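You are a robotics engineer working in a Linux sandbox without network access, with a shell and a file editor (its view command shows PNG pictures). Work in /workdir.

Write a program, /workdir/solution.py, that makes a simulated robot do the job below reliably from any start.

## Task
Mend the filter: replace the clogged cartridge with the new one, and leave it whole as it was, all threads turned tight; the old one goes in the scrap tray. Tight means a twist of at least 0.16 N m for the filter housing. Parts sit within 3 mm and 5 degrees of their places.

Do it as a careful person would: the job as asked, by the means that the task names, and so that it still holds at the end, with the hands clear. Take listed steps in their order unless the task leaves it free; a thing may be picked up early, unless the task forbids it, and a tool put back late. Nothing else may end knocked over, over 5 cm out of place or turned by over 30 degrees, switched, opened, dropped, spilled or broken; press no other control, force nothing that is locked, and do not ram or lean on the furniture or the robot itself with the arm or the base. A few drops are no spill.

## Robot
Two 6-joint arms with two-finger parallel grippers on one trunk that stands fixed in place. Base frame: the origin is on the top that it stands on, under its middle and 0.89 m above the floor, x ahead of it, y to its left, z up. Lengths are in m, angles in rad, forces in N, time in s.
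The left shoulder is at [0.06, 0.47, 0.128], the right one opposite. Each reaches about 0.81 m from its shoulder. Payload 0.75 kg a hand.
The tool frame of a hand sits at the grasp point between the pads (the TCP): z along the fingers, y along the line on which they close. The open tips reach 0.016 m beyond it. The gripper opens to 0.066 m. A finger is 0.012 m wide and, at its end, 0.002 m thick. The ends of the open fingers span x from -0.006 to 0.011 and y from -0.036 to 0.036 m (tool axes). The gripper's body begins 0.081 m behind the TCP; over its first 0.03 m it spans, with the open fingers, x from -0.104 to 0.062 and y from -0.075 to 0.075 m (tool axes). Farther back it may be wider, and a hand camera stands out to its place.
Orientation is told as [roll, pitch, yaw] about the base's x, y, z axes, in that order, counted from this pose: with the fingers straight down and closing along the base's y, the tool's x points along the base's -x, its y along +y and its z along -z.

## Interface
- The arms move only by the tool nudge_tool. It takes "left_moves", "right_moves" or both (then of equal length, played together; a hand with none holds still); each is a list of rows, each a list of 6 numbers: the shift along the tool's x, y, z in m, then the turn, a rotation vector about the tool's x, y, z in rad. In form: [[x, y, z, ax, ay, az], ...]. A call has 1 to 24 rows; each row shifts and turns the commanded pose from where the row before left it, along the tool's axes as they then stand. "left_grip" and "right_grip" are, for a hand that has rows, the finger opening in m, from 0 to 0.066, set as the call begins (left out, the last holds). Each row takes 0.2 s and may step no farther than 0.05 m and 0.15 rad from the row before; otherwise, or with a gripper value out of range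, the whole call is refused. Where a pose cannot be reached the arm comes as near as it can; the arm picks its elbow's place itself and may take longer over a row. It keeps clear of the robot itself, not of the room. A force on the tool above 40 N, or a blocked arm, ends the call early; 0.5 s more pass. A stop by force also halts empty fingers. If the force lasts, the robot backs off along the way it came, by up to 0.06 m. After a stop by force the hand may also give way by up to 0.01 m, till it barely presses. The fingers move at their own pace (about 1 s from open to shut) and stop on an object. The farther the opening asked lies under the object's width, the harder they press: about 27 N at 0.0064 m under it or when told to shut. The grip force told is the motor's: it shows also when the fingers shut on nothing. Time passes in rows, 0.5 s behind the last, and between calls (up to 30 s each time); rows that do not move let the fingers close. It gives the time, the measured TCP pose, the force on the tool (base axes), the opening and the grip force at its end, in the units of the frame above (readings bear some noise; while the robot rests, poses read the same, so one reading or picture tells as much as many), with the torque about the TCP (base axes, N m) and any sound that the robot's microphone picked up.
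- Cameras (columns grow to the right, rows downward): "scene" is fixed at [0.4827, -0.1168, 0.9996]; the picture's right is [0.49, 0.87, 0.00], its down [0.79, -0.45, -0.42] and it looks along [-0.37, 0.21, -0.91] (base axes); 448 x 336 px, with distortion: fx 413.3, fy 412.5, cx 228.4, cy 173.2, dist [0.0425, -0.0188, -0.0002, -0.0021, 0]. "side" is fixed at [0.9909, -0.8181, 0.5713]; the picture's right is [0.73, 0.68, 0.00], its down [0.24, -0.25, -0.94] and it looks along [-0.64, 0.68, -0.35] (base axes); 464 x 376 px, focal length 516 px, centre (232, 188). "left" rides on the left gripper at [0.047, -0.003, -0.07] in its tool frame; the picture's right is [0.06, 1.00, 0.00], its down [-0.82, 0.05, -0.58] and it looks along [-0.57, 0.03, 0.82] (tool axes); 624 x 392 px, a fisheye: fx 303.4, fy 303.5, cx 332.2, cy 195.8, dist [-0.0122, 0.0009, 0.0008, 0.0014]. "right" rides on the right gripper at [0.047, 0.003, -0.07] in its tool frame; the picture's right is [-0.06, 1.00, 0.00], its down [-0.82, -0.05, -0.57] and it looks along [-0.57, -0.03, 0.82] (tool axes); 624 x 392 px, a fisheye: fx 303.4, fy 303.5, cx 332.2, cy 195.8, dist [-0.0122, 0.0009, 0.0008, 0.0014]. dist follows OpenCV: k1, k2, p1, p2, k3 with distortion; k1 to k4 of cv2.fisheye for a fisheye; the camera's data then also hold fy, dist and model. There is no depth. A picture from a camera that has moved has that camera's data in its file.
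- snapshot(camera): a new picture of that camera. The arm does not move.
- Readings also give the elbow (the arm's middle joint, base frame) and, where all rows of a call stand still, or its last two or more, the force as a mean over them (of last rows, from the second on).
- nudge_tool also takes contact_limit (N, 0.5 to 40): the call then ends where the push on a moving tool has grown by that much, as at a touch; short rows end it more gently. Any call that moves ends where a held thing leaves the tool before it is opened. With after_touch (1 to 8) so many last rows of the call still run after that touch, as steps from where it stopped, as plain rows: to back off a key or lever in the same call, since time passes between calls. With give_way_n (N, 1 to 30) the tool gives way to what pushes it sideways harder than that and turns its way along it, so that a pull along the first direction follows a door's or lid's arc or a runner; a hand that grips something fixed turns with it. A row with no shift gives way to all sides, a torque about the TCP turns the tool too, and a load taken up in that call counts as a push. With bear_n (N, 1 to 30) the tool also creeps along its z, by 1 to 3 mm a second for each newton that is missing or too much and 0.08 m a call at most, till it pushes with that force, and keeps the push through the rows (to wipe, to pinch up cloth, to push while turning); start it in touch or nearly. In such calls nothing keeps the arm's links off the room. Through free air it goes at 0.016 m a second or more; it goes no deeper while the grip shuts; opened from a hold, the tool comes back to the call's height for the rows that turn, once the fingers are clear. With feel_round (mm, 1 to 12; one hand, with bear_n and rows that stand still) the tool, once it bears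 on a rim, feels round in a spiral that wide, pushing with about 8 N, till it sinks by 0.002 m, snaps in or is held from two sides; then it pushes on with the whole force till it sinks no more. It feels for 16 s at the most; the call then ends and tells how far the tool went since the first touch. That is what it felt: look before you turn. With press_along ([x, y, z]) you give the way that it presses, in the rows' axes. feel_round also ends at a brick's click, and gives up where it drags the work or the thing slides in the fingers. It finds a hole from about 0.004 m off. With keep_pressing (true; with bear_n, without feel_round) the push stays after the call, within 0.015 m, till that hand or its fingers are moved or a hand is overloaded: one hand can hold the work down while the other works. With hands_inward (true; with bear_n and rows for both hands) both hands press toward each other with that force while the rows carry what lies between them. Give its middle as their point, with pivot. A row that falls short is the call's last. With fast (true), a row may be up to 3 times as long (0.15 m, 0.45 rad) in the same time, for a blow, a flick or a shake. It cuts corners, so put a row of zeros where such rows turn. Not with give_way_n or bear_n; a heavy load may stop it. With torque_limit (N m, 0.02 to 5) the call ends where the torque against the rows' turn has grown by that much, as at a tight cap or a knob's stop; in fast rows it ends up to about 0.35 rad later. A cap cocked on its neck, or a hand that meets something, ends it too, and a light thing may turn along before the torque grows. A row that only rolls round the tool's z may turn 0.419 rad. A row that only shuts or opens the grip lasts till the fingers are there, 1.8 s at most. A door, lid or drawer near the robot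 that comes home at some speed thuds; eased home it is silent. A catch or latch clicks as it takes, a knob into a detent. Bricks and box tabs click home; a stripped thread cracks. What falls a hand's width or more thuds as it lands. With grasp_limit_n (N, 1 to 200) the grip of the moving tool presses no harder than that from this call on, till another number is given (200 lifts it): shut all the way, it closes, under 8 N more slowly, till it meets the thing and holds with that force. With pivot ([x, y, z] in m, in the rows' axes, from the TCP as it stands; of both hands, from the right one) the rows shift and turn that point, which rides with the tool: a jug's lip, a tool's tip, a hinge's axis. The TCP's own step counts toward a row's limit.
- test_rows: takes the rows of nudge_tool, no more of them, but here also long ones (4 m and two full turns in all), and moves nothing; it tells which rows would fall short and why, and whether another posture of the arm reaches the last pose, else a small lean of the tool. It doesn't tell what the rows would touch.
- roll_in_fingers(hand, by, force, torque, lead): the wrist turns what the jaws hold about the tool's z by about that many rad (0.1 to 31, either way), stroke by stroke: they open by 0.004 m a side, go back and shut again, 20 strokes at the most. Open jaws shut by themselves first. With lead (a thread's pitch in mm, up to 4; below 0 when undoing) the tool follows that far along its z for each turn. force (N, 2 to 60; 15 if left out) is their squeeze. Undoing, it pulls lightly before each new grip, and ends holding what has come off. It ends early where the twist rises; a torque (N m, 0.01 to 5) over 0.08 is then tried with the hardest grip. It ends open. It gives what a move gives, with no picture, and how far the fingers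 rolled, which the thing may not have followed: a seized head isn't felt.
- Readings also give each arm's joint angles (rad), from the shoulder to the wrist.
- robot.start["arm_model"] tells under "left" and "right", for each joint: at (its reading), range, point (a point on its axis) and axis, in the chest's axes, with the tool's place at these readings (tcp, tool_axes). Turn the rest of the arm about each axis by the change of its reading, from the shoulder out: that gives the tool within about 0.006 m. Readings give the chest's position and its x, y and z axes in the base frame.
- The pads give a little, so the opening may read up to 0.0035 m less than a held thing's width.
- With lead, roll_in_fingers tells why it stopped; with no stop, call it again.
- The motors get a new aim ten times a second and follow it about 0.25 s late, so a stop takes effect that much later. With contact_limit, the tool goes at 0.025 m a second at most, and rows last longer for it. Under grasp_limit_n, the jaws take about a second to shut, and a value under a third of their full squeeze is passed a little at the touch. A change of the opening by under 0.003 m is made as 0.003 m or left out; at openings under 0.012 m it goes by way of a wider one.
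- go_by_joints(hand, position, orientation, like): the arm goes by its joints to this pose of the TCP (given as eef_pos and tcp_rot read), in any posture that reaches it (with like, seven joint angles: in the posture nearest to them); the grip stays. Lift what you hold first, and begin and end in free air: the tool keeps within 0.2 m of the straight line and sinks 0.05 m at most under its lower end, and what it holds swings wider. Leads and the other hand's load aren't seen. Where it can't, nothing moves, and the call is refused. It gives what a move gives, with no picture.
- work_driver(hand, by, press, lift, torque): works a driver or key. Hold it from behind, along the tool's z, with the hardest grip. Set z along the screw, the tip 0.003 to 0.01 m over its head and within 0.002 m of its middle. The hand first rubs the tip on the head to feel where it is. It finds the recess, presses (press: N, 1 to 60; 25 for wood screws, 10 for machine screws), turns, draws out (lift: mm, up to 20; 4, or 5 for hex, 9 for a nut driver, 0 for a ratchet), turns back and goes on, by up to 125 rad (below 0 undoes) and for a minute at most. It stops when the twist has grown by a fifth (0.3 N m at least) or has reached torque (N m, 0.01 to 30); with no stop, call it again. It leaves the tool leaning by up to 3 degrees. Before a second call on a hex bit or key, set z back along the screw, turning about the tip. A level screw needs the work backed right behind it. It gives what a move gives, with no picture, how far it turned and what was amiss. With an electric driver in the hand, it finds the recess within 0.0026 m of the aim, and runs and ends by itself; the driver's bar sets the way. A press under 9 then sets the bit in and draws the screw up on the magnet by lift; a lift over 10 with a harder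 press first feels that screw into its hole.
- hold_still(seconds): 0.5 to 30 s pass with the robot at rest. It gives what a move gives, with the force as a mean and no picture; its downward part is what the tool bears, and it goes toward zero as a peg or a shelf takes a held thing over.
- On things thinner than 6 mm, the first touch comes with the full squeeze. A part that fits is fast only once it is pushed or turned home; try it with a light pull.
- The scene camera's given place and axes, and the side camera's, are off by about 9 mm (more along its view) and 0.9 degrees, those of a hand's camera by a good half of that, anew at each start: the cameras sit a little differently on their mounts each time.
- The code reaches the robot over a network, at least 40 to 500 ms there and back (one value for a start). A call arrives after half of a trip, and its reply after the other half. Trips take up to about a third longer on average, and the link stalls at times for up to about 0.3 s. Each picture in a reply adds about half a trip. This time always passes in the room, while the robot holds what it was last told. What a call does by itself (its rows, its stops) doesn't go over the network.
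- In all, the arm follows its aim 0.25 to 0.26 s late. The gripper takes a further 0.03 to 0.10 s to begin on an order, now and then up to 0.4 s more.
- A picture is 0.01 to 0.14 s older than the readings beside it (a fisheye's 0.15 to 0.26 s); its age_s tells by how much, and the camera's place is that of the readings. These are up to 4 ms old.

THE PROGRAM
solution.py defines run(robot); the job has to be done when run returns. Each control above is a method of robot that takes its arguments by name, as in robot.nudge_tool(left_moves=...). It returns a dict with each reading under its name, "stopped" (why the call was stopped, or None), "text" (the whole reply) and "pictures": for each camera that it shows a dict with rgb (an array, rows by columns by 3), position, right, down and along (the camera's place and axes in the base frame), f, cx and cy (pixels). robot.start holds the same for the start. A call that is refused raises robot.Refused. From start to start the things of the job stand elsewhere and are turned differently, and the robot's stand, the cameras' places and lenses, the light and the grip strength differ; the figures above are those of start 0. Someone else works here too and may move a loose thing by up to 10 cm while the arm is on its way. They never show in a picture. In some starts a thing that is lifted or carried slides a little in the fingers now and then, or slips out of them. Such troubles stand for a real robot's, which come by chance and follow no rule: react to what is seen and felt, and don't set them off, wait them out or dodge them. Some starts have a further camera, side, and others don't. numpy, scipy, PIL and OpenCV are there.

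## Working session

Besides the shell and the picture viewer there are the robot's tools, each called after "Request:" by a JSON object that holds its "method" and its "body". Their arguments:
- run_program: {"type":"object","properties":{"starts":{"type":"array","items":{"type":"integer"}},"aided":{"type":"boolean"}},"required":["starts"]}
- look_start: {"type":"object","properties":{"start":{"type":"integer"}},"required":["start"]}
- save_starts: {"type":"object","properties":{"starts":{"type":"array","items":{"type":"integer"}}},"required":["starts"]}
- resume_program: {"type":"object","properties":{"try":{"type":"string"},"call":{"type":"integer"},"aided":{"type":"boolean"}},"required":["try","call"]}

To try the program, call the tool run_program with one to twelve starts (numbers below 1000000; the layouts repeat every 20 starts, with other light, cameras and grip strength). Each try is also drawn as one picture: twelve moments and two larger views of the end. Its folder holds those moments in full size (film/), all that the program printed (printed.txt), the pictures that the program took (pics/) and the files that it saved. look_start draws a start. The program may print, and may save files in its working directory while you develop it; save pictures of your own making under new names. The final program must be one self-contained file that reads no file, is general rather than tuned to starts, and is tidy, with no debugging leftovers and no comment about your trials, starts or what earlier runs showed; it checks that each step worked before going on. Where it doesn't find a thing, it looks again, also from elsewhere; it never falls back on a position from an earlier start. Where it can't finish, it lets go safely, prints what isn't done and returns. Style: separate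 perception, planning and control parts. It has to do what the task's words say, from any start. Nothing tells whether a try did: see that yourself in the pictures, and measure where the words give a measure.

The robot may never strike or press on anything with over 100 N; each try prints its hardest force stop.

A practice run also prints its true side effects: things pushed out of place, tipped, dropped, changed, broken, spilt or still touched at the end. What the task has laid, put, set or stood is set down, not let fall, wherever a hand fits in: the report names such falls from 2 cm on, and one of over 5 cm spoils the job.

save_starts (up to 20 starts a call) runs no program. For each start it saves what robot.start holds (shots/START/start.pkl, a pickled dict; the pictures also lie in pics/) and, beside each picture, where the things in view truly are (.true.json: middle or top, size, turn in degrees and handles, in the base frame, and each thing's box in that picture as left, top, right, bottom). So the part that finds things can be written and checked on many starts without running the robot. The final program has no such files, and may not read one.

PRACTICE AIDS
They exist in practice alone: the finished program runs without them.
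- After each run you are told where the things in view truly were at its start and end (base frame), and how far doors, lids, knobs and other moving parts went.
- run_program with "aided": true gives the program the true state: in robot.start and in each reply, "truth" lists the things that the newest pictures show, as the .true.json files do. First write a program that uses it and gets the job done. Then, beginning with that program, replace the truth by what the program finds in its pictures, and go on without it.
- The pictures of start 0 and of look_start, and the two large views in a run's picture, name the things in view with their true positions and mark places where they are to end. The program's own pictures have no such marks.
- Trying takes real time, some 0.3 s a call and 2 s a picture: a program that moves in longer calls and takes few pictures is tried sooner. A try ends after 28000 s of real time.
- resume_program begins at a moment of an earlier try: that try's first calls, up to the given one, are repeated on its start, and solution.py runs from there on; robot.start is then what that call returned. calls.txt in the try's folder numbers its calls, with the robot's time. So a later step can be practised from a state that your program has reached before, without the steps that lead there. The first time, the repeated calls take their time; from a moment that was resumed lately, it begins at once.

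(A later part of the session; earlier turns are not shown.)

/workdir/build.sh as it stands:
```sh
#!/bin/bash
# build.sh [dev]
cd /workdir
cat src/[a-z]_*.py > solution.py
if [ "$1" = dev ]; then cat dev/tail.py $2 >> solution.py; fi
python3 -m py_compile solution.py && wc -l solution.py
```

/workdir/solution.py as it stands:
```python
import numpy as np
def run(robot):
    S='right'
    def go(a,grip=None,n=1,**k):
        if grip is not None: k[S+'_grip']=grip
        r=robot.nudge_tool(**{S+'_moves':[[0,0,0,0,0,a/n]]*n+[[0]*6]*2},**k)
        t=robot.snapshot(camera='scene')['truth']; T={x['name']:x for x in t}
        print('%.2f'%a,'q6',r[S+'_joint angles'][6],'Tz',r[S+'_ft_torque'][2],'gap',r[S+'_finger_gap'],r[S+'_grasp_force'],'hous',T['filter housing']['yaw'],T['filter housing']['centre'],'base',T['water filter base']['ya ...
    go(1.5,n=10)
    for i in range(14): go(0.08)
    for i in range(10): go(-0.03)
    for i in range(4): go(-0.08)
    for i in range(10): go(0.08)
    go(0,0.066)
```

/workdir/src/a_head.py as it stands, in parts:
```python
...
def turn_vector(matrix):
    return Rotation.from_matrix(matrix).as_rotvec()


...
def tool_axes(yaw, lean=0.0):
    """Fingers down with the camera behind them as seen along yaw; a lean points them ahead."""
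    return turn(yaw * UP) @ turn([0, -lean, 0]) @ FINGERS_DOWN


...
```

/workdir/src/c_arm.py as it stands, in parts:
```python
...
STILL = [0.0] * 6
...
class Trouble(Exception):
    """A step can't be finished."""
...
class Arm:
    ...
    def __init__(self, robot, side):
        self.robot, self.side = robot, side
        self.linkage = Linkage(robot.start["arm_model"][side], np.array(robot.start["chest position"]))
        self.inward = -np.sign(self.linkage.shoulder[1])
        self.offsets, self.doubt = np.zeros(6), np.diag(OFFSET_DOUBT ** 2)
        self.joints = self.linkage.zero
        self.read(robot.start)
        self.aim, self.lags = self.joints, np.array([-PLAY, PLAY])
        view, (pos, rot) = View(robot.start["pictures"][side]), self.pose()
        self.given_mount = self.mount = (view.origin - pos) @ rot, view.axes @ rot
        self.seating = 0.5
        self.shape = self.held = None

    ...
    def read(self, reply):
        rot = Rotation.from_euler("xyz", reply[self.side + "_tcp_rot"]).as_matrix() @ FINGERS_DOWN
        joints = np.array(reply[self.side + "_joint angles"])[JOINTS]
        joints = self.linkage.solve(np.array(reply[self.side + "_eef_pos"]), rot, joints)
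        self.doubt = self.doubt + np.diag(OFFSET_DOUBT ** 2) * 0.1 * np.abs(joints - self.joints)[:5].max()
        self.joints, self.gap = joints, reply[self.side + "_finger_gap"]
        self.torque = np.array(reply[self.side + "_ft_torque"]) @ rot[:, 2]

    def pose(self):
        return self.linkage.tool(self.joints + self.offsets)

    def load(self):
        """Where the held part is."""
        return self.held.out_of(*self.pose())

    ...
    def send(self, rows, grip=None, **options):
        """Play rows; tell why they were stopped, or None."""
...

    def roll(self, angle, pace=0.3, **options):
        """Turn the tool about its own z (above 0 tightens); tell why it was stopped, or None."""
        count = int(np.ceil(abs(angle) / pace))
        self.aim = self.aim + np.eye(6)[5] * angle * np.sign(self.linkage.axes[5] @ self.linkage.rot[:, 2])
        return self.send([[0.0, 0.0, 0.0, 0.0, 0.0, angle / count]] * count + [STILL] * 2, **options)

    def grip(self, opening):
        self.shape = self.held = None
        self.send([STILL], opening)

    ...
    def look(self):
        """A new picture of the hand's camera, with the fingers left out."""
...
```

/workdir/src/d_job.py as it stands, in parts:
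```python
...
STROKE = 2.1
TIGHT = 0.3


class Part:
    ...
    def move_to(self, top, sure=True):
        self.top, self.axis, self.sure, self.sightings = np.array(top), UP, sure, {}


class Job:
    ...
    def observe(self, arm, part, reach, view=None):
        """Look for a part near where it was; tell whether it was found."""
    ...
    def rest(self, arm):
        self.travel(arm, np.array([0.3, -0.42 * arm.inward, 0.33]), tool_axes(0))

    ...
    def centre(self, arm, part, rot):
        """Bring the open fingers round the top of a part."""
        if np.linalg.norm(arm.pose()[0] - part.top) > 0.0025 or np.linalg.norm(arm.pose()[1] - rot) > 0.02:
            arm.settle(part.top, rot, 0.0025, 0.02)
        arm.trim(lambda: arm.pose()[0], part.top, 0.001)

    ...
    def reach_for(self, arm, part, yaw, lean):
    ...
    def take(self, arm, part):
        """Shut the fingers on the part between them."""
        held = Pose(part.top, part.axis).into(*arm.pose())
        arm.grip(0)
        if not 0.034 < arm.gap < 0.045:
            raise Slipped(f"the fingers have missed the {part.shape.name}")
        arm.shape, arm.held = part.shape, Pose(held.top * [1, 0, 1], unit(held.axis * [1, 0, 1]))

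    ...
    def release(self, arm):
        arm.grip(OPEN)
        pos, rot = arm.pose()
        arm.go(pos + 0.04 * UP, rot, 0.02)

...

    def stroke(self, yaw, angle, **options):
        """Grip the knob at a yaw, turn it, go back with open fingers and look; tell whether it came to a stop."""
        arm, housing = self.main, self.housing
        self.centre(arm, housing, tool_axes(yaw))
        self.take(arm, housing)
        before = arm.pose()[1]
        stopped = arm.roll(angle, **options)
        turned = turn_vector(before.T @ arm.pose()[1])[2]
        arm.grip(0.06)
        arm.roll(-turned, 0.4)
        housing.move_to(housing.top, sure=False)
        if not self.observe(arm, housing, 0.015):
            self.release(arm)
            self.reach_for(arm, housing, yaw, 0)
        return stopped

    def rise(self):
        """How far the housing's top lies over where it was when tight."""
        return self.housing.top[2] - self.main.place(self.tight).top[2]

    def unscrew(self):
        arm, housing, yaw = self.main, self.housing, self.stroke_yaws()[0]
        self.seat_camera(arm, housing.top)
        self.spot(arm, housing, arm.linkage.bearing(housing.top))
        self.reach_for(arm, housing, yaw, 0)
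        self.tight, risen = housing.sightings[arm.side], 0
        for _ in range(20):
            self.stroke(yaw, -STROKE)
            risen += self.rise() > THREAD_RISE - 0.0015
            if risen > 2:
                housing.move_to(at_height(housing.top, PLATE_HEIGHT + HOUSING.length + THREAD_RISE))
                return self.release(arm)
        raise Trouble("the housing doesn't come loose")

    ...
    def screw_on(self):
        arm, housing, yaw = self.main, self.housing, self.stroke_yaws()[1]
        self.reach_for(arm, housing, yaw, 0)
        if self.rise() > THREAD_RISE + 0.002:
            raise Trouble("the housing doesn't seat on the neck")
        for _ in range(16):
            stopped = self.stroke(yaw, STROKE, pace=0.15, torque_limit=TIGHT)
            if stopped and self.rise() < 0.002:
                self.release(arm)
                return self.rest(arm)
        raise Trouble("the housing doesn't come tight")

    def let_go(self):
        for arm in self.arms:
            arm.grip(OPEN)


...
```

```bash
cd /workdir; python3 - <<'E'
p='src/d_job.py'; s=open(p).read()
old=s[s.index("    def stroke(self, yaw, angle"):s.index("    def rise(self):")]
new='''    def stroke(self, yaw, work):
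        """Grip the knob at a yaw, work it, go back with open fingers and look."""
        arm, housing = self.main, self.housing
        self.centre(arm, housing, tool_axes(yaw))
        self.take(arm, housing)
        before = arm.pose()[1]
        work()
        arm.grip(0.06)
        arm.roll(-turn_vector(before.T @ arm.pose()[1])[2], 0.4)
        housing.move_to(housing.top, sure=False)
        if not self.observe(arm, housing, 0.015):
            self.release(arm)
            self.reach_for(arm, housing, yaw, 0)

'''
s=s.replace(old,new)
s=s.replace("self.stroke(yaw, -STROKE)","self.stroke(yaw, lambda: arm.roll(-STROKE))")
old=s[s.index("        for _ in range(16):\n            stopped"):s.index("    def let_go")]
new='''        twists = [0.0]

        def tight():
            return np.sum(np.array(twists) > FIRM) >= 3

        def wind():
            left = STROKE
            while left > 0 and not tight():
                step = 0.07 if max(twists[-3:]) > SNUG else 0.35
                arm.roll(step, 0.18)
                twists.append(arm.twist())
                left -= step
        for _ in range(16):
            self.stroke(yaw, wind)
            if tight() and self.rise() < 0.003:
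                self.release(arm)
                return self.rest(arm)
        raise Trouble("the housing doesn't come tight")

'''
s=s.replace(old,new)
s=s.replace("TIGHT = 0.3\n","SNUG, FIRM = 0.1, 0.2  # twists, in N m\n")
open(p,'w').write(s)
p='src/c_arm.py'; s=open(p).read()
old=s[s.index("    def roll(self"):s.index("    def grip(self")]
new='''    def roll(self, angle, pace=0.3):
        """Turn the tool about its own z; above 0 tightens."""
        count = int(abs(angle) / pace) + 1
        self.aim = self.aim + np.eye(6)[5] * angle * np.sign(self.linkage.axes[5] @ self.linkage.rot[:, 2])
        self.send([[0.0, 0.0, 0.0, 0.0, 0.0, angle / count]] * count + [STILL] * 2)
        if not self.held:
            self.drags.append(abs(self.torque))

    def twist(self):
        """How hard the hand tightens what it holds, without the wrist's own friction."""
        return -self.torque - np.median(self.drags)

'''
s=s.replace(old,new)
s=s.replace("        self.seating = 0.5\n","        self.seating, self.drags = 0.5, []\n")
open(p,'w').write(s)
E
./build.sh dev
```

```text
1111 solution.py
```

Request:
{"method": "run_program", "body": {"starts": [1,2,3,4,5,6,7,8,9,10,11,12], "aided": true}}

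```text
start 1: the program ran to its end; ended at 507 s after 304 calls; force stops 0; side effects: none; picture: runs/019_start1/film.png
truly, at the start (base frame, m): water filter base middle [0.148, -0.011, 0.098], turned -77.0 degrees; new cartridge middle [0.042, -0.251, 0.057], turned -97.0 degrees; filter housing middle [0.138, 0.034, 0.093], turned -77.0 degrees; scrap top [0.121, 0.268, 0.004], turned -68.0 degrees; water filter leaflet middle [0.368, -0.096, 0.133], turned -93.0 degrees; scrap tray middle [0.121, 0.268, 0.015], turned -68.0 degrees; blue saucer tray middle [0.079, -0.255, 0.006], turned -97.0 degrees
truly, at the end (base frame, m): water filter base middle [0.147, -0.011, 0.098], turned -78.0 degrees; new cartridge middle [0.137, 0.035, 0.078], turned -19.0 degrees; filter housing middle [0.138, 0.034, 0.093], turned 48.0 degrees; clogged cartridge middle [0.13, 0.261, 0.057], turned -69.0 degrees; scrap top [0.121, 0.268, 0.004], turned -68.0 degrees; scrap tray middle [0.121, 0.268, 0.015], turned -68.0 degrees; water filter leaflet middle [0.368, -0.096, 0.133], turned -93.0 degrees; blue saucer tray middle [0.079, -0.255, 0.006], turned -97.0 degrees
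The filter has its new cartridge and is tight; the old one is in the scrap tray.
calls 304 pics 55 t 506.6

start 2: the program ran to its end; ended at 511 s after 308 calls; force stops 0; side effects: none; picture: runs/019_start2/film.png
truly, at the start (base frame, m): water filter base middle [0.187, -0.016, 0.098], turned -121.0 degrees; new cartridge middle [0.153, -0.269, 0.057], turned -86.0 degrees; filter housing middle [0.211, 0.023, 0.093], turned -121.0 degrees; scrap top [0.196, 0.263, 0.004], turned -63.0 degrees; water filter leaflet middle [0.471, -0.077, 0.133], turned -79.0 degrees; scrap tray middle [0.196, 0.263, 0.015], turned -63.0 degrees; blue saucer tray middle [0.191, -0.266, 0.006], turned -86.0 degrees
truly, at the end (base frame, m): water filter base middle [0.187, -0.016, 0.098], turned -121.0 degrees; new cartridge middle [0.211, 0.024, 0.078], turned -13.0 degrees; filter housing middle [0.211, 0.024, 0.093], turned -2.0 degrees; clogged cartridge middle [0.205, 0.267, 0.057], turned -103.0 degrees; scrap top [0.196, 0.263, 0.004], turned -63.0 degrees; scrap tray middle [0.196, 0.263, 0.015], turned -63.0 degrees; blue saucer tray middle [0.191, -0.266, 0.006], turned -86.0 degrees
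The filter has its new cartridge and is tight; the old one is in the scrap tray.
calls 308 pics 52 t 510.9

start 3: the program ran to its end; ended at 539 s after 320 calls; force stops 0; side effects: none; picture: runs/019_start3/film.png
truly, at the start (base frame, m): water filter base middle [0.266, -0.043, 0.098], turned -78.0 degrees; new cartridge middle [0.08, -0.284, 0.057], turned -119.0 degrees; filter housing middle [0.257, 0.002, 0.093], turned -78.0 degrees; scrap top [0.081, 0.223, 0.004], turned -70.0 degrees; water filter leaflet middle [0.494, -0.124, 0.133], turned -94.0 degrees; blue saucer tray middle [0.113, -0.303, 0.006], turned -119.0 degrees; scrap tray middle [0.081, 0.223, 0.015], turned -70.0 degrees
truly, at the end (base frame, m): water filter base middle [0.266, -0.043, 0.098], turned -78.0 degrees; new cartridge middle [0.257, 0.002, 0.078], turned -55.0 degrees; filter housing middle [0.257, 0.002, 0.093], turned 39.0 degrees; clogged cartridge middle [0.072, 0.229, 0.057], turned -98.0 degrees; scrap top [0.081, 0.223, 0.004], turned -70.0 degrees; blue saucer tray middle [0.113, -0.303, 0.006], turned -119.0 degrees; scrap tray middle [0.081, 0.223, 0.015], turned -70.0 degrees; water filter leaflet middle [0.494, -0.124, 0.133], turned -94.0 degrees; yoghurt maker base middle [0.595, 0.33, 0.653], turned -90.0 degrees
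The filter has its new cartridge and is tight; the old one is in the scrap tray.
calls 320 pics 53 t 539.1

start 4: the program ran to its end; ended at 595 s after 312 calls; force stops 0; side effects: none; picture: runs/019_start4/film.png
truly, at the start (base frame, m): water filter base middle [0.171, -0.019, 0.098], turned -74.0 degrees; new cartridge middle [0.043, -0.297, 0.057], turned -80.0 degrees; filter housing middle [0.158, 0.026, 0.093], turned -74.0 degrees; scrap top [0.044, 0.25, 0.004], turned -71.0 degrees; water filter leaflet middle [0.452, -0.06, 0.133], turned -72.0 degrees; blue saucer tray middle [0.08, -0.291, 0.006], turned -80.0 degrees; scrap tray middle [0.044, 0.25, 0.015], turned -71.0 degrees
truly, at the end (base frame, m): water filter base middle [0.171, -0.019, 0.098], turned -74.0 degrees; new cartridge middle [0.159, 0.025, 0.078], turned -3.0 degrees; filter housing middle [0.158, 0.026, 0.093], turned 49.0 degrees; clogged cartridge middle [0.068, 0.257, 0.057], turned -85.0 degrees; scrap top [0.044, 0.25, 0.004], turned -71.0 degrees; blue saucer tray middle [0.08, -0.291, 0.006], turned -80.0 degrees
The filter has its new cartridge and is tight; the old one is in the scrap tray.
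calls 312 pics 56 t 594.8

start 5: the program ran to its end; ended at 497 s after 308 calls; force stops 0; side effects: none; picture: runs/019_start5/film.png
truly, at the start (base frame, m): water filter base middle [0.178, -0.013, 0.098], turned -123.0 degrees; new cartridge middle [0.034, -0.246, 0.057], turned -85.0 degrees; filter housing middle [0.203, 0.026, 0.093], turned -123.0 degrees; scrap top [0.128, 0.257, 0.004], turned -61.0 degrees; water filter leaflet middle [0.463, -0.021, 0.133], turned -91.0 degrees; scrap tray middle [0.128, 0.257, 0.015], turned -61.0 degrees; blue saucer tray middle [0.072, -0.243, 0.006], turned -85.0 degrees
truly, at the end (base frame, m): water filter base middle [0.178, -0.013, 0.098], turned -123.0 degrees; new cartridge middle [0.204, 0.026, 0.078], turned -11.0 degrees; filter housing middle [0.203, 0.026, 0.093], turned -11.0 degrees; clogged cartridge middle [0.115, 0.25, 0.057], turned -126.0 degrees; scrap top [0.128, 0.257, 0.004], turned -61.0 degrees; scrap tray middle [0.128, 0.257, 0.015], turned -61.0 degrees; blue saucer tray middle [0.072, -0.243, 0.006], turned -85.0 degrees
The filter has its new cartridge and is tight; the old one is in the scrap tray.
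calls 308 pics 57 t 497.1

start 6: the program ran to its end; ended at 557 s after 324 calls; force stops 0; side effects: none; picture: runs/019_start6/film.png
truly, at the start (base frame, m): water filter base middle [0.175, -0.009, 0.098], turned -107.0 degrees; new cartridge middle [0.06, -0.271, 0.057], turned -111.0 degrees; filter housing middle [0.188, 0.035, 0.093], turned -107.0 degrees; scrap top [0.151, 0.252, 0.004], turned -60.0 degrees; water filter leaflet middle [0.424, -0.112, 0.133], turned -97.0 degrees; scrap tray middle [0.151, 0.252, 0.015], turned -60.0 degrees; blue saucer tray middle [0.095, -0.284, 0.006], turned -111.0 degrees
truly, at the end (base frame, m): water filter base middle [0.175, -0.009, 0.098], turned -107.0 degrees; new cartridge middle [0.188, 0.035, 0.078], turned -36.0 degrees; filter housing middle [0.188, 0.035, 0.093], turned 16.0 degrees; clogged cartridge middle [0.144, 0.235, 0.057], turned -104.0 degrees; scrap top [0.151, 0.252, 0.004], turned -60.0 degrees; scrap tray middle [0.151, 0.252, 0.015], turned -60.0 degrees; blue saucer tray middle [0.095, -0.284, 0.006], turned -111.0 degrees; water filter leaflet middle [0.424, -0.112, 0.133], turned -97.0 degrees
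The filter has its new cartridge and is tight; the old one is in the scrap tray.
calls 324 pics 57 t 557.1

start 7: the program ran to its end; ended at 585 s after 334 calls; force stops 0; side effects: none; picture: runs/019_start7/film.png
truly, at the start (base frame, m): water filter base middle [0.185, 0.029, 0.098], turned 99.0 degrees; new cartridge middle [0.176, 0.265, 0.057], turned 75.0 degrees; filter housing middle [0.192, -0.016, 0.093], turned 99.0 degrees; scrap top [0.074, -0.234, 0.004], turned 93.0 degrees; scrap tray middle [0.074, -0.234, 0.015], turned 93.0 degrees; blue saucer tray middle [0.14, 0.274, 0.006], turned 75.0 degrees
truly, at the end (base frame, m): water filter base middle [0.186, 0.029, 0.098], turned 99.0 degrees; new cartridge middle [0.193, -0.017, 0.078], turned 3.0 degrees; filter housing middle [0.193, -0.017, 0.093], turned 94.0 degrees; clogged cartridge middle [0.094, -0.226, 0.057], turned 109.0 degrees; scrap top [0.074, -0.233, 0.004], turned 93.0 degrees; blue saucer tray middle [0.14, 0.274, 0.006], turned 75.0 degrees; scrap tray middle [0.074, -0.233, 0.015], turned 93.0 degrees
The filter has its new cartridge and is tight; the old one is in the scrap tray.
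calls 334 pics 53 t 584.4

start 8: the program ran to its end; ended at 624 s after 314 calls; force stops 0; side effects: none; picture: runs/019_start8/film.png
truly, at the start (base frame, m): water filter base middle [0.262, -0.024, 0.098], turned -82.0 degrees; new cartridge middle [0.155, -0.275, 0.057], turned -120.0 degrees; filter housing middle [0.255, 0.022, 0.093], turned -82.0 degrees; scrap top [0.171, 0.239, 0.004], turned -92.0 degrees; water filter leaflet middle [0.492, -0.077, 0.133], turned -88.0 degrees; blue saucer tray middle [0.188, -0.294, 0.006], turned -120.0 degrees; scrap tray middle [0.171, 0.239, 0.015], turned -92.0 degrees
truly, at the end (base frame, m): water filter base middle [0.262, -0.024, 0.098], turned -82.0 degrees; new cartridge middle [0.255, 0.023, 0.078], turned -51.0 degrees; filter housing middle [0.255, 0.022, 0.093], turned 44.0 degrees; clogged cartridge middle [0.174, 0.247, 0.057], turned -77.0 degrees; scrap top [0.171, 0.239, 0.004], turned -92.0 degrees; blue saucer tray middle [0.188, -0.294, 0.006], turned -120.0 degrees; scrap tray middle [0.171, 0.239, 0.015], turned -92.0 degrees
The filter has its new cartridge and is tight; the old one is in the scrap tray.
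calls 314 pics 53 t 623.9

start 9: the program ran to its end; ended at 610 s after 351 calls; force stops 0; side effects: none; picture: runs/019_start9/film.png
truly, at the start (base frame, m): water filter base middle [0.142, 0.04, 0.098], turned 95.0 degrees; new cartridge middle [0.109, 0.282, 0.057], turned 78.0 degrees; filter housing middle [0.146, -0.006, 0.093], turned 95.0 degrees; scrap top [0.147, -0.257, 0.004], turned 77.0 degrees; scrap tray middle [0.147, -0.257, 0.015], turned 77.0 degrees; blue saucer tray middle [0.072, 0.289, 0.006], turned 78.0 degrees
truly, at the end (base frame, m): water filter base middle [0.142, 0.04, 0.098], turned 95.0 degrees; new cartridge middle [0.146, -0.006, 0.078], turned 0.0 degrees; filter housing middle [0.146, -0.006, 0.093], turned -138.0 degrees; clogged cartridge middle [0.147, -0.257, 0.057], turned 83.0 degrees; scrap top [0.147, -0.257, 0.004], turned 77.0 degrees; scrap tray middle [0.147, -0.257, 0.015], turned 77.0 degrees; blue saucer tray middle [0.072, 0.289, 0.006], turned 78.0 degrees
The filter has its new cartridge and is tight; the old one is in the scrap tray.
calls 351 pics 61 t 610.2

start 10: the program ran to its end; ended at 614 s after 328 calls; force stops 0; side effects: none; picture: runs/019_start10/film.png
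truly, at the start (base frame, m): water filter base middle [0.184, 0.032, 0.098], turned 106.0 degrees; new cartridge middle [0.161, 0.271, 0.057], turned 97.0 degrees; filter housing middle [0.197, -0.012, 0.093], turned 106.0 degrees; scrap top [0.058, -0.241, 0.004], turned 100.0 degrees; blue saucer tray middle [0.123, 0.266, 0.006], turned 97.0 degrees; scrap tray middle [0.058, -0.241, 0.015], turned 100.0 degrees
truly, at the end (base frame, m): water filter base middle [0.184, 0.032, 0.098], turned 106.0 degrees; new cartridge middle [0.198, -0.012, 0.078], turned 23.0 degrees; filter housing middle [0.197, -0.012, 0.093], turned -130.0 degrees; clogged cartridge middle [0.049, -0.22, 0.057], turned 127.0 degrees; scrap top [0.058, -0.241, 0.004], turned 100.0 degrees; blue saucer tray middle [0.123, 0.266, 0.006], turned 97.0 degrees; scrap tray middle [0.058, -0.241, 0.015], turned 100.0 degrees
The filter has its new cartridge and is tight; the old one is in the scrap tray.
calls 328 pics 57 t 613.8

start 11: the program ran to its end; ended at 214 s after 105 calls; force stops 0; side effects: wf housing on the floor; picture: runs/019_start11/film.png
truly, at the start (base frame, m): water filter base middle [0.186, 0.033, 0.098], turned 81.0 degrees; new cartridge middle [0.125, 0.259, 0.057], turned 80.0 degrees; filter housing middle [0.179, -0.012, 0.093], turned 81.0 degrees; scrap top [0.097, -0.231, 0.004], turned 77.0 degrees; scrap tray middle [0.097, -0.231, 0.015], turned 77.0 degrees; blue saucer tray middle [0.088, 0.265, 0.006], turned 80.0 degrees
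truly, at the end (base frame, m): water filter base middle [0.176, -0.009, 0.098], turned 83.0 degrees; new cartridge middle [0.125, 0.259, 0.057], turned 80.0 degrees; filter housing middle [1.166, 0.185, -0.859], turned -70.0 degrees; clogged cartridge middle [0.171, -0.056, 0.078], turned 70.0 degrees; scrap top [0.097, -0.231, 0.004], turned 77.0 degrees; scrap tray middle [0.097, -0.231, 0.015], turned 77.0 degrees; blue saucer tray middle [0.088, 0.265, 0.006], turned 80.0 degrees
Stopped: the housing isn't standing where it was put. Not done: take the housing off; put the clogged cartridge in the scrap tray; fit the new cartridge; put the housing back; turn the housing tight.
calls 105 pics 22 t 213.8

start 12: the program ran to its end; ended at 537 s after 335 calls; force stops 0; side effects: none; picture: runs/019_start12/film.png
truly, at the start (base frame, m): water filter base middle [0.149, -0.016, 0.098], turned -103.0 degrees; new cartridge middle [0.136, -0.258, 0.057], turned -111.0 degrees; filter housing middle [0.159, 0.029, 0.093], turned -103.0 degrees; scrap top [0.085, 0.258, 0.004], turned -96.0 degrees; water filter leaflet middle [0.461, -0.09, 0.133], turned -111.0 degrees; blue saucer tray middle [0.172, -0.272, 0.006], turned -111.0 degrees; scrap tray middle [0.085, 0.258, 0.015], turned -96.0 degrees
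truly, at the end (base frame, m): water filter base middle [0.149, -0.016, 0.098], turned -103.0 degrees; new cartridge middle [0.159, 0.03, 0.078], turned -29.0 degrees; filter housing middle [0.159, 0.029, 0.093], turned 23.0 degrees; clogged cartridge middle [0.071, 0.251, 0.057], turned -114.0 degrees; scrap top [0.085, 0.257, 0.004], turned -96.0 degrees; blue saucer tray middle [0.172, -0.272, 0.006], turned -111.0 degrees; scrap tray middle [0.085, 0.257, 0.015], turned -96.0 degrees; water filter leaflet middle [0.461, -0.09, 0.133], turned -111.0 degrees; yoghurt maker base middle [0.595, 0.38, 0.653], turned -90.0 degrees
The filter has its new cartridge and is tight; the old one is in the scrap tray.
calls 335 pics 57 t 537.2
```

```bash
cd /workdir; sed -n '1,14p;/===== park_housing/,$p' runs/019_start11/trace.txt | cut -c1-250; grep -c SLIP runs/019_*/trace.txt; grep SLIP runs/019_*/trace.txt
```

```text
===== survey call 0
#1 t4 l rest/travel/go n16   p [298.5, 421.0, 328.7] gap 66.0 Fz -4.4 Tz -0.12  
#2 t8 r rest/travel/go n17   p [299.1, -421.5, 329.2] gap 66.0 Fz -5.2 Tz 0.11  
===== unscrew call 3
#5 t18 r seat_camera/travel/go n36   p [171.8, -67.6, 248.1] gap 66.0 Fz -5.2 Tz 0.09  
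   seat right 0.70 [4.1, -2.1, -4.3]
#7 t22 r seat_camera/travel/go n15   p [172.2, -67.4, 248.3] gap 66.0 Fz 0.7 Tz -0.07  
#9 t28 r seat_camera/travel/go n18   p [151.8, -145.0, 252.3] gap 66.0 Fz 2.3 Tz 0.07  
   seat right 1.00 [4.3, -2.3, -4.3]
#11 t33 r spot/travel/go n18   p [175.9, -63.9, 247.7] gap 66.0 Fz -4.2 Tz -0.08  
   pic4 fit housing r0.04 sup 0.94 top [175.9, -3.1, 163.1] d [-9.1, 26.9, 2.1] ax [-0.6 -0.3] T [0.179, -0.012, 0.093] tilt 0 yaw 81.0 err [-3.1, 8.9, 2.1]
      offs [0, 1, 2, 8, 4, 0] doubt 0.9 5.1
#14 t40 r spot/travel/go n26   p [137.1, -2.4, 249.6] gap 66.0 Fz -7.2 Tz -0.10  
   pic5 fit housing r0.04 sup 0.77 top [173.9, -1.7, 160.1] d [0.7, 1.8, -0.9] ax [ 1.6 -1.6] T [0.179, -0.012, 0.093] tilt 0 yaw 81.0 err [-5.1, 10.3, -0.9]
===== park_housing call 84
#86 t175 r reach_for/straddle/go n27   p [172.1, -26.2, 208.7] gap 66.0 Fz 3.8 Tz 0.03  
   pic18 fit housing r0.025 sup 0.89 top [176.5, -10.7, 171.2] d [1.1, 0.4, 1.2] ax [-0.4  1. ] T [0.179, -0.012, 0.102] tilt 0 yaw 78.0 err [-2.5, 1.3, 1.2]
      offs [0, 3, -7, 0, 25, 32] doubt 0.6 1.8
#88 t178 r straddle/centre/go n8   p [175.3, -7.7, 169.2] gap 66.0 Fz 3.3 Tz 0.09  
   pic19 fit housing r0.015 sup 0.84 top [175.4, -9.3, 171.4] d [-0.8, -1.8, 1.4] ax [-0.3  0.1] T [0.179, -0.012, 0.102] tilt 0 yaw 78.0 err [-3.6, 2.7, 1.4]
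      offs [0, 3, -5, 2, 26, 32] doubt 0.4 1.1
#90 t181 r transfer/take/grip n1 0  p [174.8, -9.0, 166.2] gap 39.3 Fz 2.5 Tz 0.03  
#91 t183 r deliver/carry/go n7   p [172.7, -14.8, 182.2] foot [170.9, -24.6, 48.3] Fz -26.8 Tz 0.09  
#92 t185 r deliver/carry/go n6   p [175.3, -9.6, 191.0] foot [173.9, -15.9, 56.9] Fz -28.7 Tz -0.16  
#93 t188 r deliver/carry/go n8   p [176.4, -6.0, 267.1] foot [177.9, 0.0, 132.9] Fz -8.1 Tz 0.05  
#94 t190 r deliver/carry/go n6   p [176.3, -4.4, 253.5] foot [176.9, -1.2, 119.2] Fz 4.9 Tz 0.01  
#95 t192 r deliver/carry/go n7   p [175.0, -7.2, 284.0] foot [174.5, -8.9, 149.7] Fz -9.6 Tz 0.01  
#96 t196 r set_down/carry/go n17   p [247.1, -293.0, 286.6] foot [246.5, -291.3, 152.3] Fz 3.1 Tz 0.06  
#97 t199 r set_down/carry/go n9   p [249.0, -288.7, 171.6] foot [247.2, -289.9, 37.3] Fz 2.6 Tz -0.10  
   pic20 fit housing r0.008 sup 0.27 top [249.0, -291.4, 168.6] d [0.5, -2.3, -4.8] ax [ 6.7 -3.5] T [0.236, -0.307, 0.107] tilt 24 yaw 55.0 err [13.0, 15.6, -6.4]
#99 t202 r set_down/carry/go n7   p [249.0, -291.6, 146.2] foot [246.7, -293.4, 11.9] Fz 2.6 Tz -0.02  
#100 t205 r deliver/set_down/go n10   p [253.5, -286.9, 138.0] foot [256.8, -284.2, 3.8] Fz 14.8 Tz 0.00  
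#101 t208 r set_down/release/grip n1 0.066  p [253.6, -286.9, 138.1] gap 65.7 Fz 0.5 Tz -0.01  
#102 t210 r set_down/release/go n8   p [253.0, -286.8, 182.7] gap 65.7 Fz -5.5 Tz -0.07  ['heard: thud, thud, thud']
   pic21 fit housing r0.02 sup 0.18 top [287.1, -302.3, 128.9] d [30.2, -18.1, -7.1] ax [-2.3  0.1] T [1.166, 0.184, -0.859] tilt 90 yaw 110.0 err [-878.9, -486.3, 919.9]
===== let_go call 103
#104 t213 l let_go/grip n1 0.066  p [297.8, 422.3, 333.2] gap 66.0 Fz -0.9 Tz -0.01  
#105 t214 r let_go/grip n1 0.066  p [253.2, -286.3, 183.7] gap 65.7 Fz -4.7 Tz 0.04  
runs/019_start1/trace.txt:1
runs/019_start10/trace.txt:0
runs/019_start11/trace.txt:0
runs/019_start12/trace.txt:0
runs/019_start2/trace.txt:0
runs/019_start3/trace.txt:0
runs/019_start4/trace.txt:0
runs/019_start5/trace.txt:0
runs/019_start6/trace.txt:0
runs/019_start7/trace.txt:0
runs/019_start8/trace.txt:0
runs/019_start9/trace.txt:2
runs/019_start1/trace.txt:#137 t239.1 SLIP the new cartridge has slipped out of the fingers [41.8, -252.6, 177.8]  stopped in row 5 (right hand): the held thing left the tool; the commanded pose is now the measured one []
runs/019_start9/trace.txt:#150 t279.8 SLIP the new cartridge has slipped out of the fingers [108.9, 284.6, 228.7]  stopped in row 7 (left hand): the held thing left the tool; the commanded pose is now the measured one []
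runs/019_start9/trace.txt:#202 t375.0 SLIP the housing has slipped out of the fingers [243.4, -124.5, 214.6]  stopped in row 8 (right hand): the held thing left the tool; the commanded pose is now the measured one []
```

View /workdir/runs/019_start11/film.png

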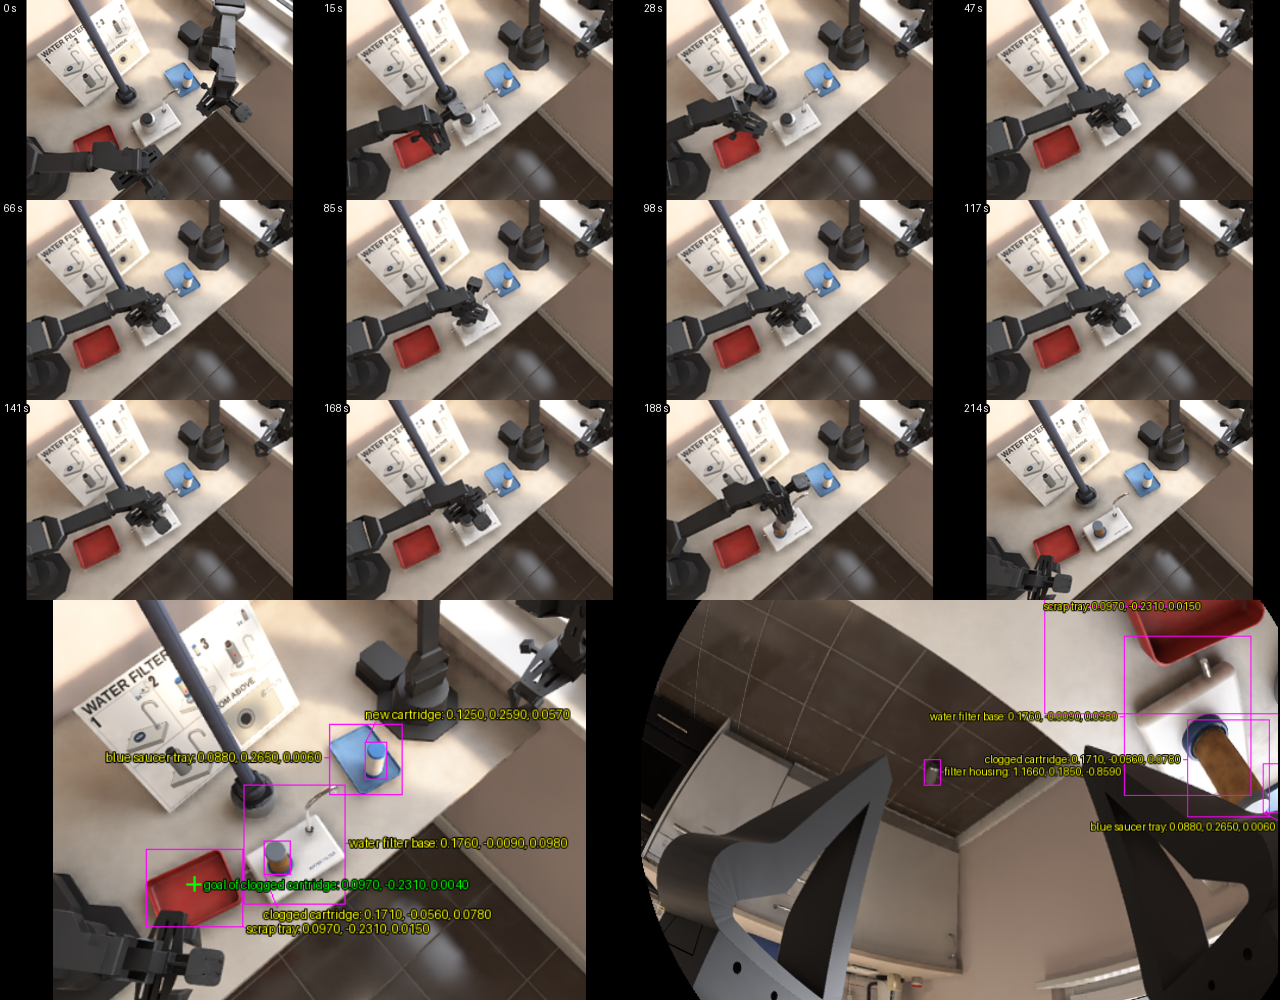

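```bash
cd /workdir; for s in 1 9; do grep -B4 -A12 SLIP runs/019_start$s/trace.txt | cut -c1-230; echo; done; grep "fit housing" runs/019_start11/trace.txt | cut -c1-200
```

```text
#134 t235 r straddle/centre/go n5   p [43.4, -252.1, 109.3] gap 66.0 Fz -2.5 Tz -0.13  
   pic30 fit new cartridge r0.015 sup 0.83 top [42.6, -252.0, 108.7] d [0.1, -0.1, -0.3] ax [-0.5  0.1] T [0.042, -0.251, 0.057] tilt 0 yaw -97.0 err [1.1, -1.1, -0.8]
      offs [0, -2, -4, -8, -17, -39] doubt 0.3 0.9
#136 t237 r transfer/take/grip n1 0  p [42.9, -251.5, 109.7] gap 40.5 Fz 0.3 Tz -0.12  
#137 t239.1 SLIP the new cartridge has slipped out of the fingers [41.8, -252.6, 177.8]  stopped in row 5 (right hand): the held thing left the tool; the commanded pose is now the measured one []
#138 t241 r transfer/release/grip n1 0.066  p [41.6, -252.6, 177.4] gap 66.0 Fz 0.3 Tz -0.06  
#139 t243 r transfer/release/go n8   p [37.6, -253.0, 220.4] gap 66.0 Fz -4.6 Tz 0.08  
#140 t245 r reach_for/straddle/go n8   p [27.6, -251.2, 146.3] gap 66.0 Fz 4.0 Tz -0.14  
   pic31 fit new cartridge r0.025 sup 0.82 top [41.6, -254.4, 108.4] d [-0.2, -1.8, -0.6] ax [-0.4  0.2] T [0.042, -0.253, 0.057] tilt 0 yaw -98.0 err [-0.1, -1.5, -1.1]
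#142 t247 r straddle/centre/go n8   p [40.2, -254.0, 108.9] gap 66.0 Fz 3.1 Tz 0.15  
#143 t249 r straddle/centre/trim n4   p [42.6, -254.8, 108.0] gap 66.0 Fz 2.0 Tz -0.08  
#144 t250 r straddle/centre/trim n4   p [42.0, -253.9, 107.4] gap 66.0 Fz 2.8 Tz -0.00  
   pic32 fit new cartridge r0.015 sup 0.85 top [42.3, -253.5, 108.8] d [0.7, 0.9, 0.3] ax [-0.4  0.1] T [0.042, -0.253, 0.057] tilt 0 yaw -98.0 err [0.7, -0.6, -0.7]
#146 t252 r transfer/take/grip n1 0  p [41.7, -253.9, 107.1] gap 39.6 Fz 1.1 Tz 0.01  
#147 t256 r transfer/insert_new/go n14   p [41.8, -254.6, 320.9] foot [42.8, -254.8, 217.5] Fz -8.0 Tz 0.07  
#149 t262 r insert_new/carry/go n28   p [135.8, 42.2, 320.2] foot [138.9, 65.9, 219.5] Fz 2.8 Tz 0.14  
#150 t265 r insert_new/carry/go n9   p [137.1, 35.4, 210.3] foot [137.5, 35.4, 106.9] Fz 3.0 Tz -0.08  

#147 t275 l straddle/centre/trim n5   p [109.5, 282.9, 108.7] gap 66.1 Fz 1.7 Tz -0.03  
   pic33 fit new cartridge r0.015 sup 0.94 top [109.3, 282.7, 109.6] d [-0.2, -0.4, 0.6] ax [ 0.3 -0.2] T [0.109, 0.282, 0.057] tilt 0 yaw 78.0 err [-0.0, 0.9, 0.1]
      offs [0, 6, 1, 22, -14, 15] doubt 0.4 1.1
#149 t277 l transfer/take/grip n1 0  p [110.1, 281.9, 108.1] gap 40.3 Fz 2.3 Tz 0.02  
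#150 t279.8 SLIP the new cartridge has slipped out of the fingers [108.9, 284.6, 228.7]  stopped in row 7 (left hand): the held thing left the tool; the commanded pose is now the measured one []
#151 t281 l transfer/release/grip n1 0.066  p [108.9, 284.6, 228.6] gap 66.1 Fz 1.1 Tz 0.04  
#152 t284 l transfer/release/go n7   p [107.5, 283.5, 268.5] gap 66.1 Fz -4.9 Tz -0.07  
#153 t286 l reach_for/straddle/go n10   p [95.4, 285.7, 145.9] gap 66.1 Fz 2.7 Tz 0.08  
   pic34 fit new cartridge r0.025 sup 0.97 top [113.1, 280.5, 109.2] d [4.2, -4.1, 0.2] ax [0.1 0. ] T [0.113, 0.28, 0.057] tilt 0 yaw 81.0 err [0.0, 0.5, -0.3]
#155 t289 l straddle/centre/go n8   p [112.4, 280.2, 109.2] gap 66.1 Fz 2.9 Tz -0.11  
   pic35 fit new cartridge r0.015 sup 0.92 top [113.3, 280.4, 109.3] d [0.2, -0.1, 0.1] ax [ 0.2 -0.1] T [0.113, 0.28, 0.057] tilt 0 yaw 81.0 err [0.1, 0.5, -0.2]
#157 t291 l transfer/take/grip n1 0  p [113.8, 280.7, 108.4] gap 40.7 Fz 5.8 Tz 0.08  
#158 t294 l transfer/insert_new/go n14   p [114.9, 280.9, 324.2] foot [115.0, 280.9, 219.5] Fz -7.6 Tz -0.10  
#160 t301 l insert_new/carry/go n28   p [141.2, -3.9, 324.1] foot [142.4, -13.7, 219.9] Fz -10.9 Tz -0.11  
#161 t304 l insert_new/carry/go n9   p [140.6, -3.1, 201.8] foot [140.9, -2.3, 97.1] Fz 1.8 Tz -0.01  
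   pic36 fit new cartridge r0.008 sup 0.66 top [140.9, -2.0, 198.9] d [-0.0, 1.5, -2.6] ax [ 0.2 -1.1] T [0.141, -0.003, 0.145] tilt 2 yaw 1.0 err [-0.3, 2.0, 1.4]
   pic36 fit neck r0.04 sup 0.98 top [143.0, -4.7, 36.3] d [2.8, -0.7, -0.7] ax [-0.5  0. ] 
--
#199 t370 r straddle/centre/trim n4   p [245.2, -122.9, 135.4] gap 65.7 Fz -1.2 Tz 0.08  
   pic45 fit housing r0.015 sup 0.64 top [244.3, -123.8, 136.2] d [-0.2, -0.7, 0.2] ax [0.2 0.1] T [0.248, -0.129, 0.068] tilt 0 yaw -163.0 err [-3.7, 5.2, 0.2]
      offs [0, -1, 1, 21, 2, 34] doubt 0.5 1.1
#201 t372 r transfer/take/grip n1 0  p [245.1, -123.3, 135.7] gap 39.1 Fz -0.1 Tz -0.04  
#202 t375.0 SLIP the housing has slipped out of the fingers [243.4, -124.5, 214.6]  stopped in row 8 (right hand): the held thing left the tool; the commanded pose is now the measured one []
#203 t377 r transfer/release/grip n1 0.066  p [243.7, -123.6, 214.6] gap 65.7 Fz 0.1 Tz -0.00  
#204 t379 r transfer/release/go n7   p [245.0, -121.4, 254.8] gap 65.7 Fz -4.3 Tz -0.04  
#205 t381 r reach_for/straddle/go n8   p [236.8, -135.3, 174.8] gap 65.7 Fz 2.8 Tz -0.10  
   pic46 fit housing r0.025 sup 0.74 top [242.6, -125.1, 136.0] d [-0.9, -0.6, -0.0] ax [0.3 0.4] T [0.247, -0.13, 0.068] tilt 0 yaw -161.0 err [-4.4, 4.9, -0.0]
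#207 t384 r straddle/centre/go n8   p [246.1, -126.4, 137.1] gap 65.7 Fz 3.5 Tz -0.06  
#208 t386 r straddle/centre/go n5   p [244.0, -125.3, 136.7] gap 65.7 Fz -0.2 Tz -0.04  
#209 t387 r straddle/centre/trim n4   p [241.5, -125.9, 135.4] gap 65.7 Fz -2.2 Tz -0.14  
#210 t389 r straddle/centre/trim n4   p [241.9, -124.7, 135.5] gap 65.7 Fz 0.3 Tz -0.06  
   pic47 fit housing r0.015 sup 0.63 top [242.3, -125.3, 136.3] d [-0.3, -0.2, 0.3] ax [0.2 0.2] T [0.247, -0.13, 0.068] tilt 0 yaw -161.0 err [-4.7, 4.7, 0.3]
#212 t392 r transfer/take/grip n1 0  p [242.7, -123.9, 135.8] gap 39.1 Fz 0.4 Tz 0.00  
#213 t395 r deliver/carry/go n16   p [243.2, -126.3, 282.6] foot [242.3, -127.6, 147.2] Fz -6.6 Tz 0.02  
   pic48 fit housing r0.008 sup 0.68 top [242.0, -127.4, 283.9] d [-0.5, -1.3, 0.4] ax [-0.1  0.3] T [0.247, -0.132, 0.215] tilt 1 yaw -161.0 err [-5.0, 4.6, 0.9]

   pic4 fit housing r0.04 sup 0.94 top [175.9, -3.1, 163.1] d [-9.1, 26.9, 2.1] ax [-0.6 -0.3] T [0.179, -0.012, 0.093] tilt 0 yaw 81.0 err [-3.1, 8.9, 2.1]
   pic5 fit housing r0.04 sup 0.77 top [173.9, -1.7, 160.1] d [0.7, 1.8, -0.9] ax [ 1.6 -1.6] T [0.179, -0.012, 0.093] tilt 0 yaw 81.0 err [-5.1, 10.3, -0.9]
   pic6 fit housing r0.025 sup 0.73 top [176.5, -8.5, 161.7] d [-1.3, -1.2, 0.7] ax [ 0.6 -0.7] T [0.179, -0.012, 0.093] tilt 0 yaw 81.0 err [-2.5, 3.5, 0.7]
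   pic7 fit housing r0.015 sup 0.63 top [176.1, -10.9, 161.2] d [-1.0, -0.9, 0.2] ax [-0.2 -1.2] T [0.179, -0.012, 0.093] tilt 0 yaw 81.0 err [-2.9, 1.1, 0.2]
   pic8 fit housing r0.015 sup 0.61 top [175.7, -11.4, 160.8] d [0.0, -0.1, -0.2] ax [ 0.4 -1.4] T [0.179, -0.012, 0.093] tilt 0 yaw 81.0 err [-3.3, 0.6, -0.2]
   pic9 fit housing r0.015 sup 0.62 top [175.3, -11.2, 162.6] d [-0.3, 0.1, 1.6] ax [-0.3 -0.8] T [0.179, -0.012, 0.094] tilt 0 yaw -161.0 err [-3.7, 0.8, 0.6]
   pic10 fit housing r0.015 sup 0.64 top [175.4, -11.0, 163.9] d [0.1, 0.2, 1.2] ax [-0.4 -0.7] T [0.179, -0.012, 0.095] tilt 0 yaw -41.0 err [-3.6, 1.0, 0.9]
   pic11 fit housing r0.015 sup 0.64 top [175.7, -11.0, 164.5] d [0.3, 0.0, 0.7] ax [-0.3 -0.7] T [0.179, -0.012, 0.096] tilt 0 yaw 79.0 err [-3.3, 1.0, 0.5]
   pic12 fit housing r0.015 sup 0.63 top [175.4, -11.2, 165.6] d [-0.3, -0.2, 1.1] ax [-0.1 -0.9] T [0.179, -0.012, 0.097] tilt 0 yaw -161.0 err [-3.6, 0.8, 0.6]
   pic13 fit housing r0.015 sup 0.64 top [175.5, -11.2, 166.8] d [0.1, -0.0, 1.1] ax [-0.3 -0.7] T [0.179, -0.012, 0.098] tilt 0 yaw -41.0 err [-3.5, 0.8, 0.8]
   pic14 fit housing r0.015 sup 0.62 top [175.7, -11.2, 167.6] d [0.2, -0.0, 0.8] ax [ 0. -1.] T [0.179, -0.012, 0.099] tilt 0 yaw 79.0 err [-3.3, 0.8, 0.6]
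   pic15 fit housing r0.015 sup 0.62 top [175.3, -11.1, 169.0] d [-0.4, 0.1, 1.5] ax [-0.3 -0.8] T [0.179, -0.012, 0.1] tilt 0 yaw -161.0 err [-3.7, 0.9, 1.0]
   pic16 fit housing r0.015 sup 0.63 top [175.6, -11.1, 169.6] d [0.3, -0.0, 0.6] ax [-0.4 -0.6] T [0.179, -0.012, 0.101] tilt 0 yaw -42.0 err [-3.4, 0.9, 0.6]
   pic17 fit housing r0.015 sup 0.58 top [175.4, -11.1, 170.7] d [-0.2, 0.1, 1.0] ax [-0.3 -0.8] T [0.179, -0.012, 0.102] tilt 0 yaw 78.0 err [-3.6, 0.9, 0.7]
   pic18 fit housing r0.025 sup 0.89 top [176.5, -10.7, 171.2] d [1.1, 0.4, 1.2] ax [-0.4  1. ] T [0.179, -0.012, 0.102] tilt 0 yaw 78.0 err [-2.5, 1.3, 1.2]
   pic19 fit housing r0.015 sup 0.84 top [175.4, -9.3, 171.4] d [-0.8, -1.8, 1.4] ax [-0.3  0.1] T [0.179, -0.012, 0.102] tilt 0 yaw 78.0 err [-3.6, 2.7, 1.4]
   pic20 fit housing r0.008 sup 0.27 top [249.0, -291.4, 168.6] d [0.5, -2.3, -4.8] ax [ 6.7 -3.5] T [0.236, -0.307, 0.107] tilt 24 yaw 55.0 err [13.0, 15.6, -6.4]
   pic21 fit housing r0.02 sup 0.18 top [287.1, -302.3, 128.9] d [30.2, -18.1, -7.1] ax [-2.3  0.1] T [1.166, 0.184, -0.859] tilt 90 yaw 110.0 err [-878.9, -486.3, 919.9]
```

```bash
cd /workdir; for s in 1 2 3 4 5 6 7 8 9 10 12; do echo $s $(sed -n '/===== screw_on/,$p' runs/019_start$s/trace.txt | grep "wind/roll" | tail -12 | sed 's/.*Tz //' | cut -c1-5) "| drag" $(sed -n '/===== screw_on/,$p' runs/019_start$s/trace.txt | grep "screw_on/stroke/roll" | sed 's/.*Tz //' | cut -c1-5); done; grep -h "heard" runs/019_*/trace.txt | cut -c1-200
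```

```text
1 -0.16 -0.11 -0.15 -0.18 -0.11 -0.13 -0.14 -0.25 -0.28 -0.31 -0.33 -0.43 | drag 0.06 0.12 0.11 0.07 0.07 0.11 0.11 0.11 0.10
2 -0.16 -0.14 -0.12 -0.13 -0.08 -0.13 -0.14 -0.10 -0.13 -0.38 -0.44 -0.39 | drag 0.13 0.05 0.07 0.04 0.10 0.08 0.09 0.12 0.08
3 -0.16 -0.14 -0.19 -0.17 -0.13 -0.10 -0.14 -0.16 -0.18 -0.41 -0.44 -0.55 | drag 0.12 0.12 0.11 0.10 0.12 0.11 0.11 0.10 0.13
4 -0.13 -0.18 -0.21 -0.13 -0.19 -0.10 -0.12 -0.15 -0.20 -0.31 -0.37 -0.42 | drag 0.09 0.10 0.10 0.09 0.13 0.13 0.09 0.09 0.11
5 -0.19 -0.16 -0.15 -0.15 -0.18 -0.08 -0.16 -0.15 -0.29 -0.35 -0.39 -0.42 | drag 0.11 0.09 0.13 0.12 0.09 0.13 0.14 0.08 0.11 0.13
6 -0.14 -0.11 -0.10 -0.12 -0.12 -0.10 -0.12 -0.15 -0.17 -0.43 -0.42 -0.79 | drag 0.08 0.07 0.06 0.10 0.09 0.09 0.09 0.07 0.08
7 -0.12 -0.05 -0.14 -0.15 -0.13 -0.14 -0.16 -0.15 -0.24 -0.33 -0.36 -0.44 | drag 0.13 0.10 0.13 0.08 0.10 0.09 0.10 0.07 0.10 0.09
8 -0.13 -0.14 -0.12 -0.16 -0.14 -0.14 -0.14 -0.25 -0.26 -0.33 -0.36 -0.39 | drag 0.12 0.07 0.07 0.09 0.11 0.09 0.09 0.05 0.09
9 -0.17 -0.14 -0.13 -0.16 -0.18 -0.15 -0.16 -0.25 -0.30 -0.35 -0.39 -0.43 | drag 0.11 0.14 0.13 0.12 0.14 0.14 0.13 0.12 0.10
10 -0.12 -0.11 -0.09 -0.10 -0.13 -0.13 -0.14 -0.14 -0.27 -0.30 -0.36 -0.39 | drag 0.07 0.09 0.05 0.10 0.10 0.06 0.09 0.06 0.08
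12 -0.13 -0.18 -0.13 -0.14 -0.12 -0.16 -0.14 -0.16 -0.28 -0.33 -0.40 -0.42 | drag 0.07 0.14 0.10 0.08 0.11 0.12 0.11 0.10 0.11
#102 t210 r set_down/release/go n8   p [253.0, -286.8, 182.7] gap 65.7 Fz -5.5 Tz -0.07  ['heard: thud, thud, thud']
```

```bash
cd /workdir; cat > dev/moved.py <<'E'
import pickle,glob,sys,numpy as np
for d in sorted(glob.glob('/workdir/runs/'+sys.argv[1])):
    try: P=pickle.load(open(d+'/pics.pkl','rb'))
    except Exception: continue
    last={}; out=[]
    for i,e in enumerate(P):
        for k,v in e['truth'].items():
            if 'centre' not in v: continue
            c=np.array(v['centre'])
            if k in last:
                dd=np.linalg.norm(c-last[k][0])
                if dd>0.006 and (k not in('filter housing','new cartridge','clogged cartridge') or (abs(c[2]-last[k][0][2])<0.002 and not e.get('held') and not last[k][2])): out.append('%s pic%d-%d %s->%s'%(k,last[k][1],i,last[k][0],c))
            last[k]=(c,i,e.get('held'))
    if out: print(d.split('/')[-1],out)
E
python3 dev/moved.py '0*'
```

```text
019_start11 ['water filter base pic19-20 [0.186 0.033 0.098]->[ 0.176 -0.009  0.098]']
```

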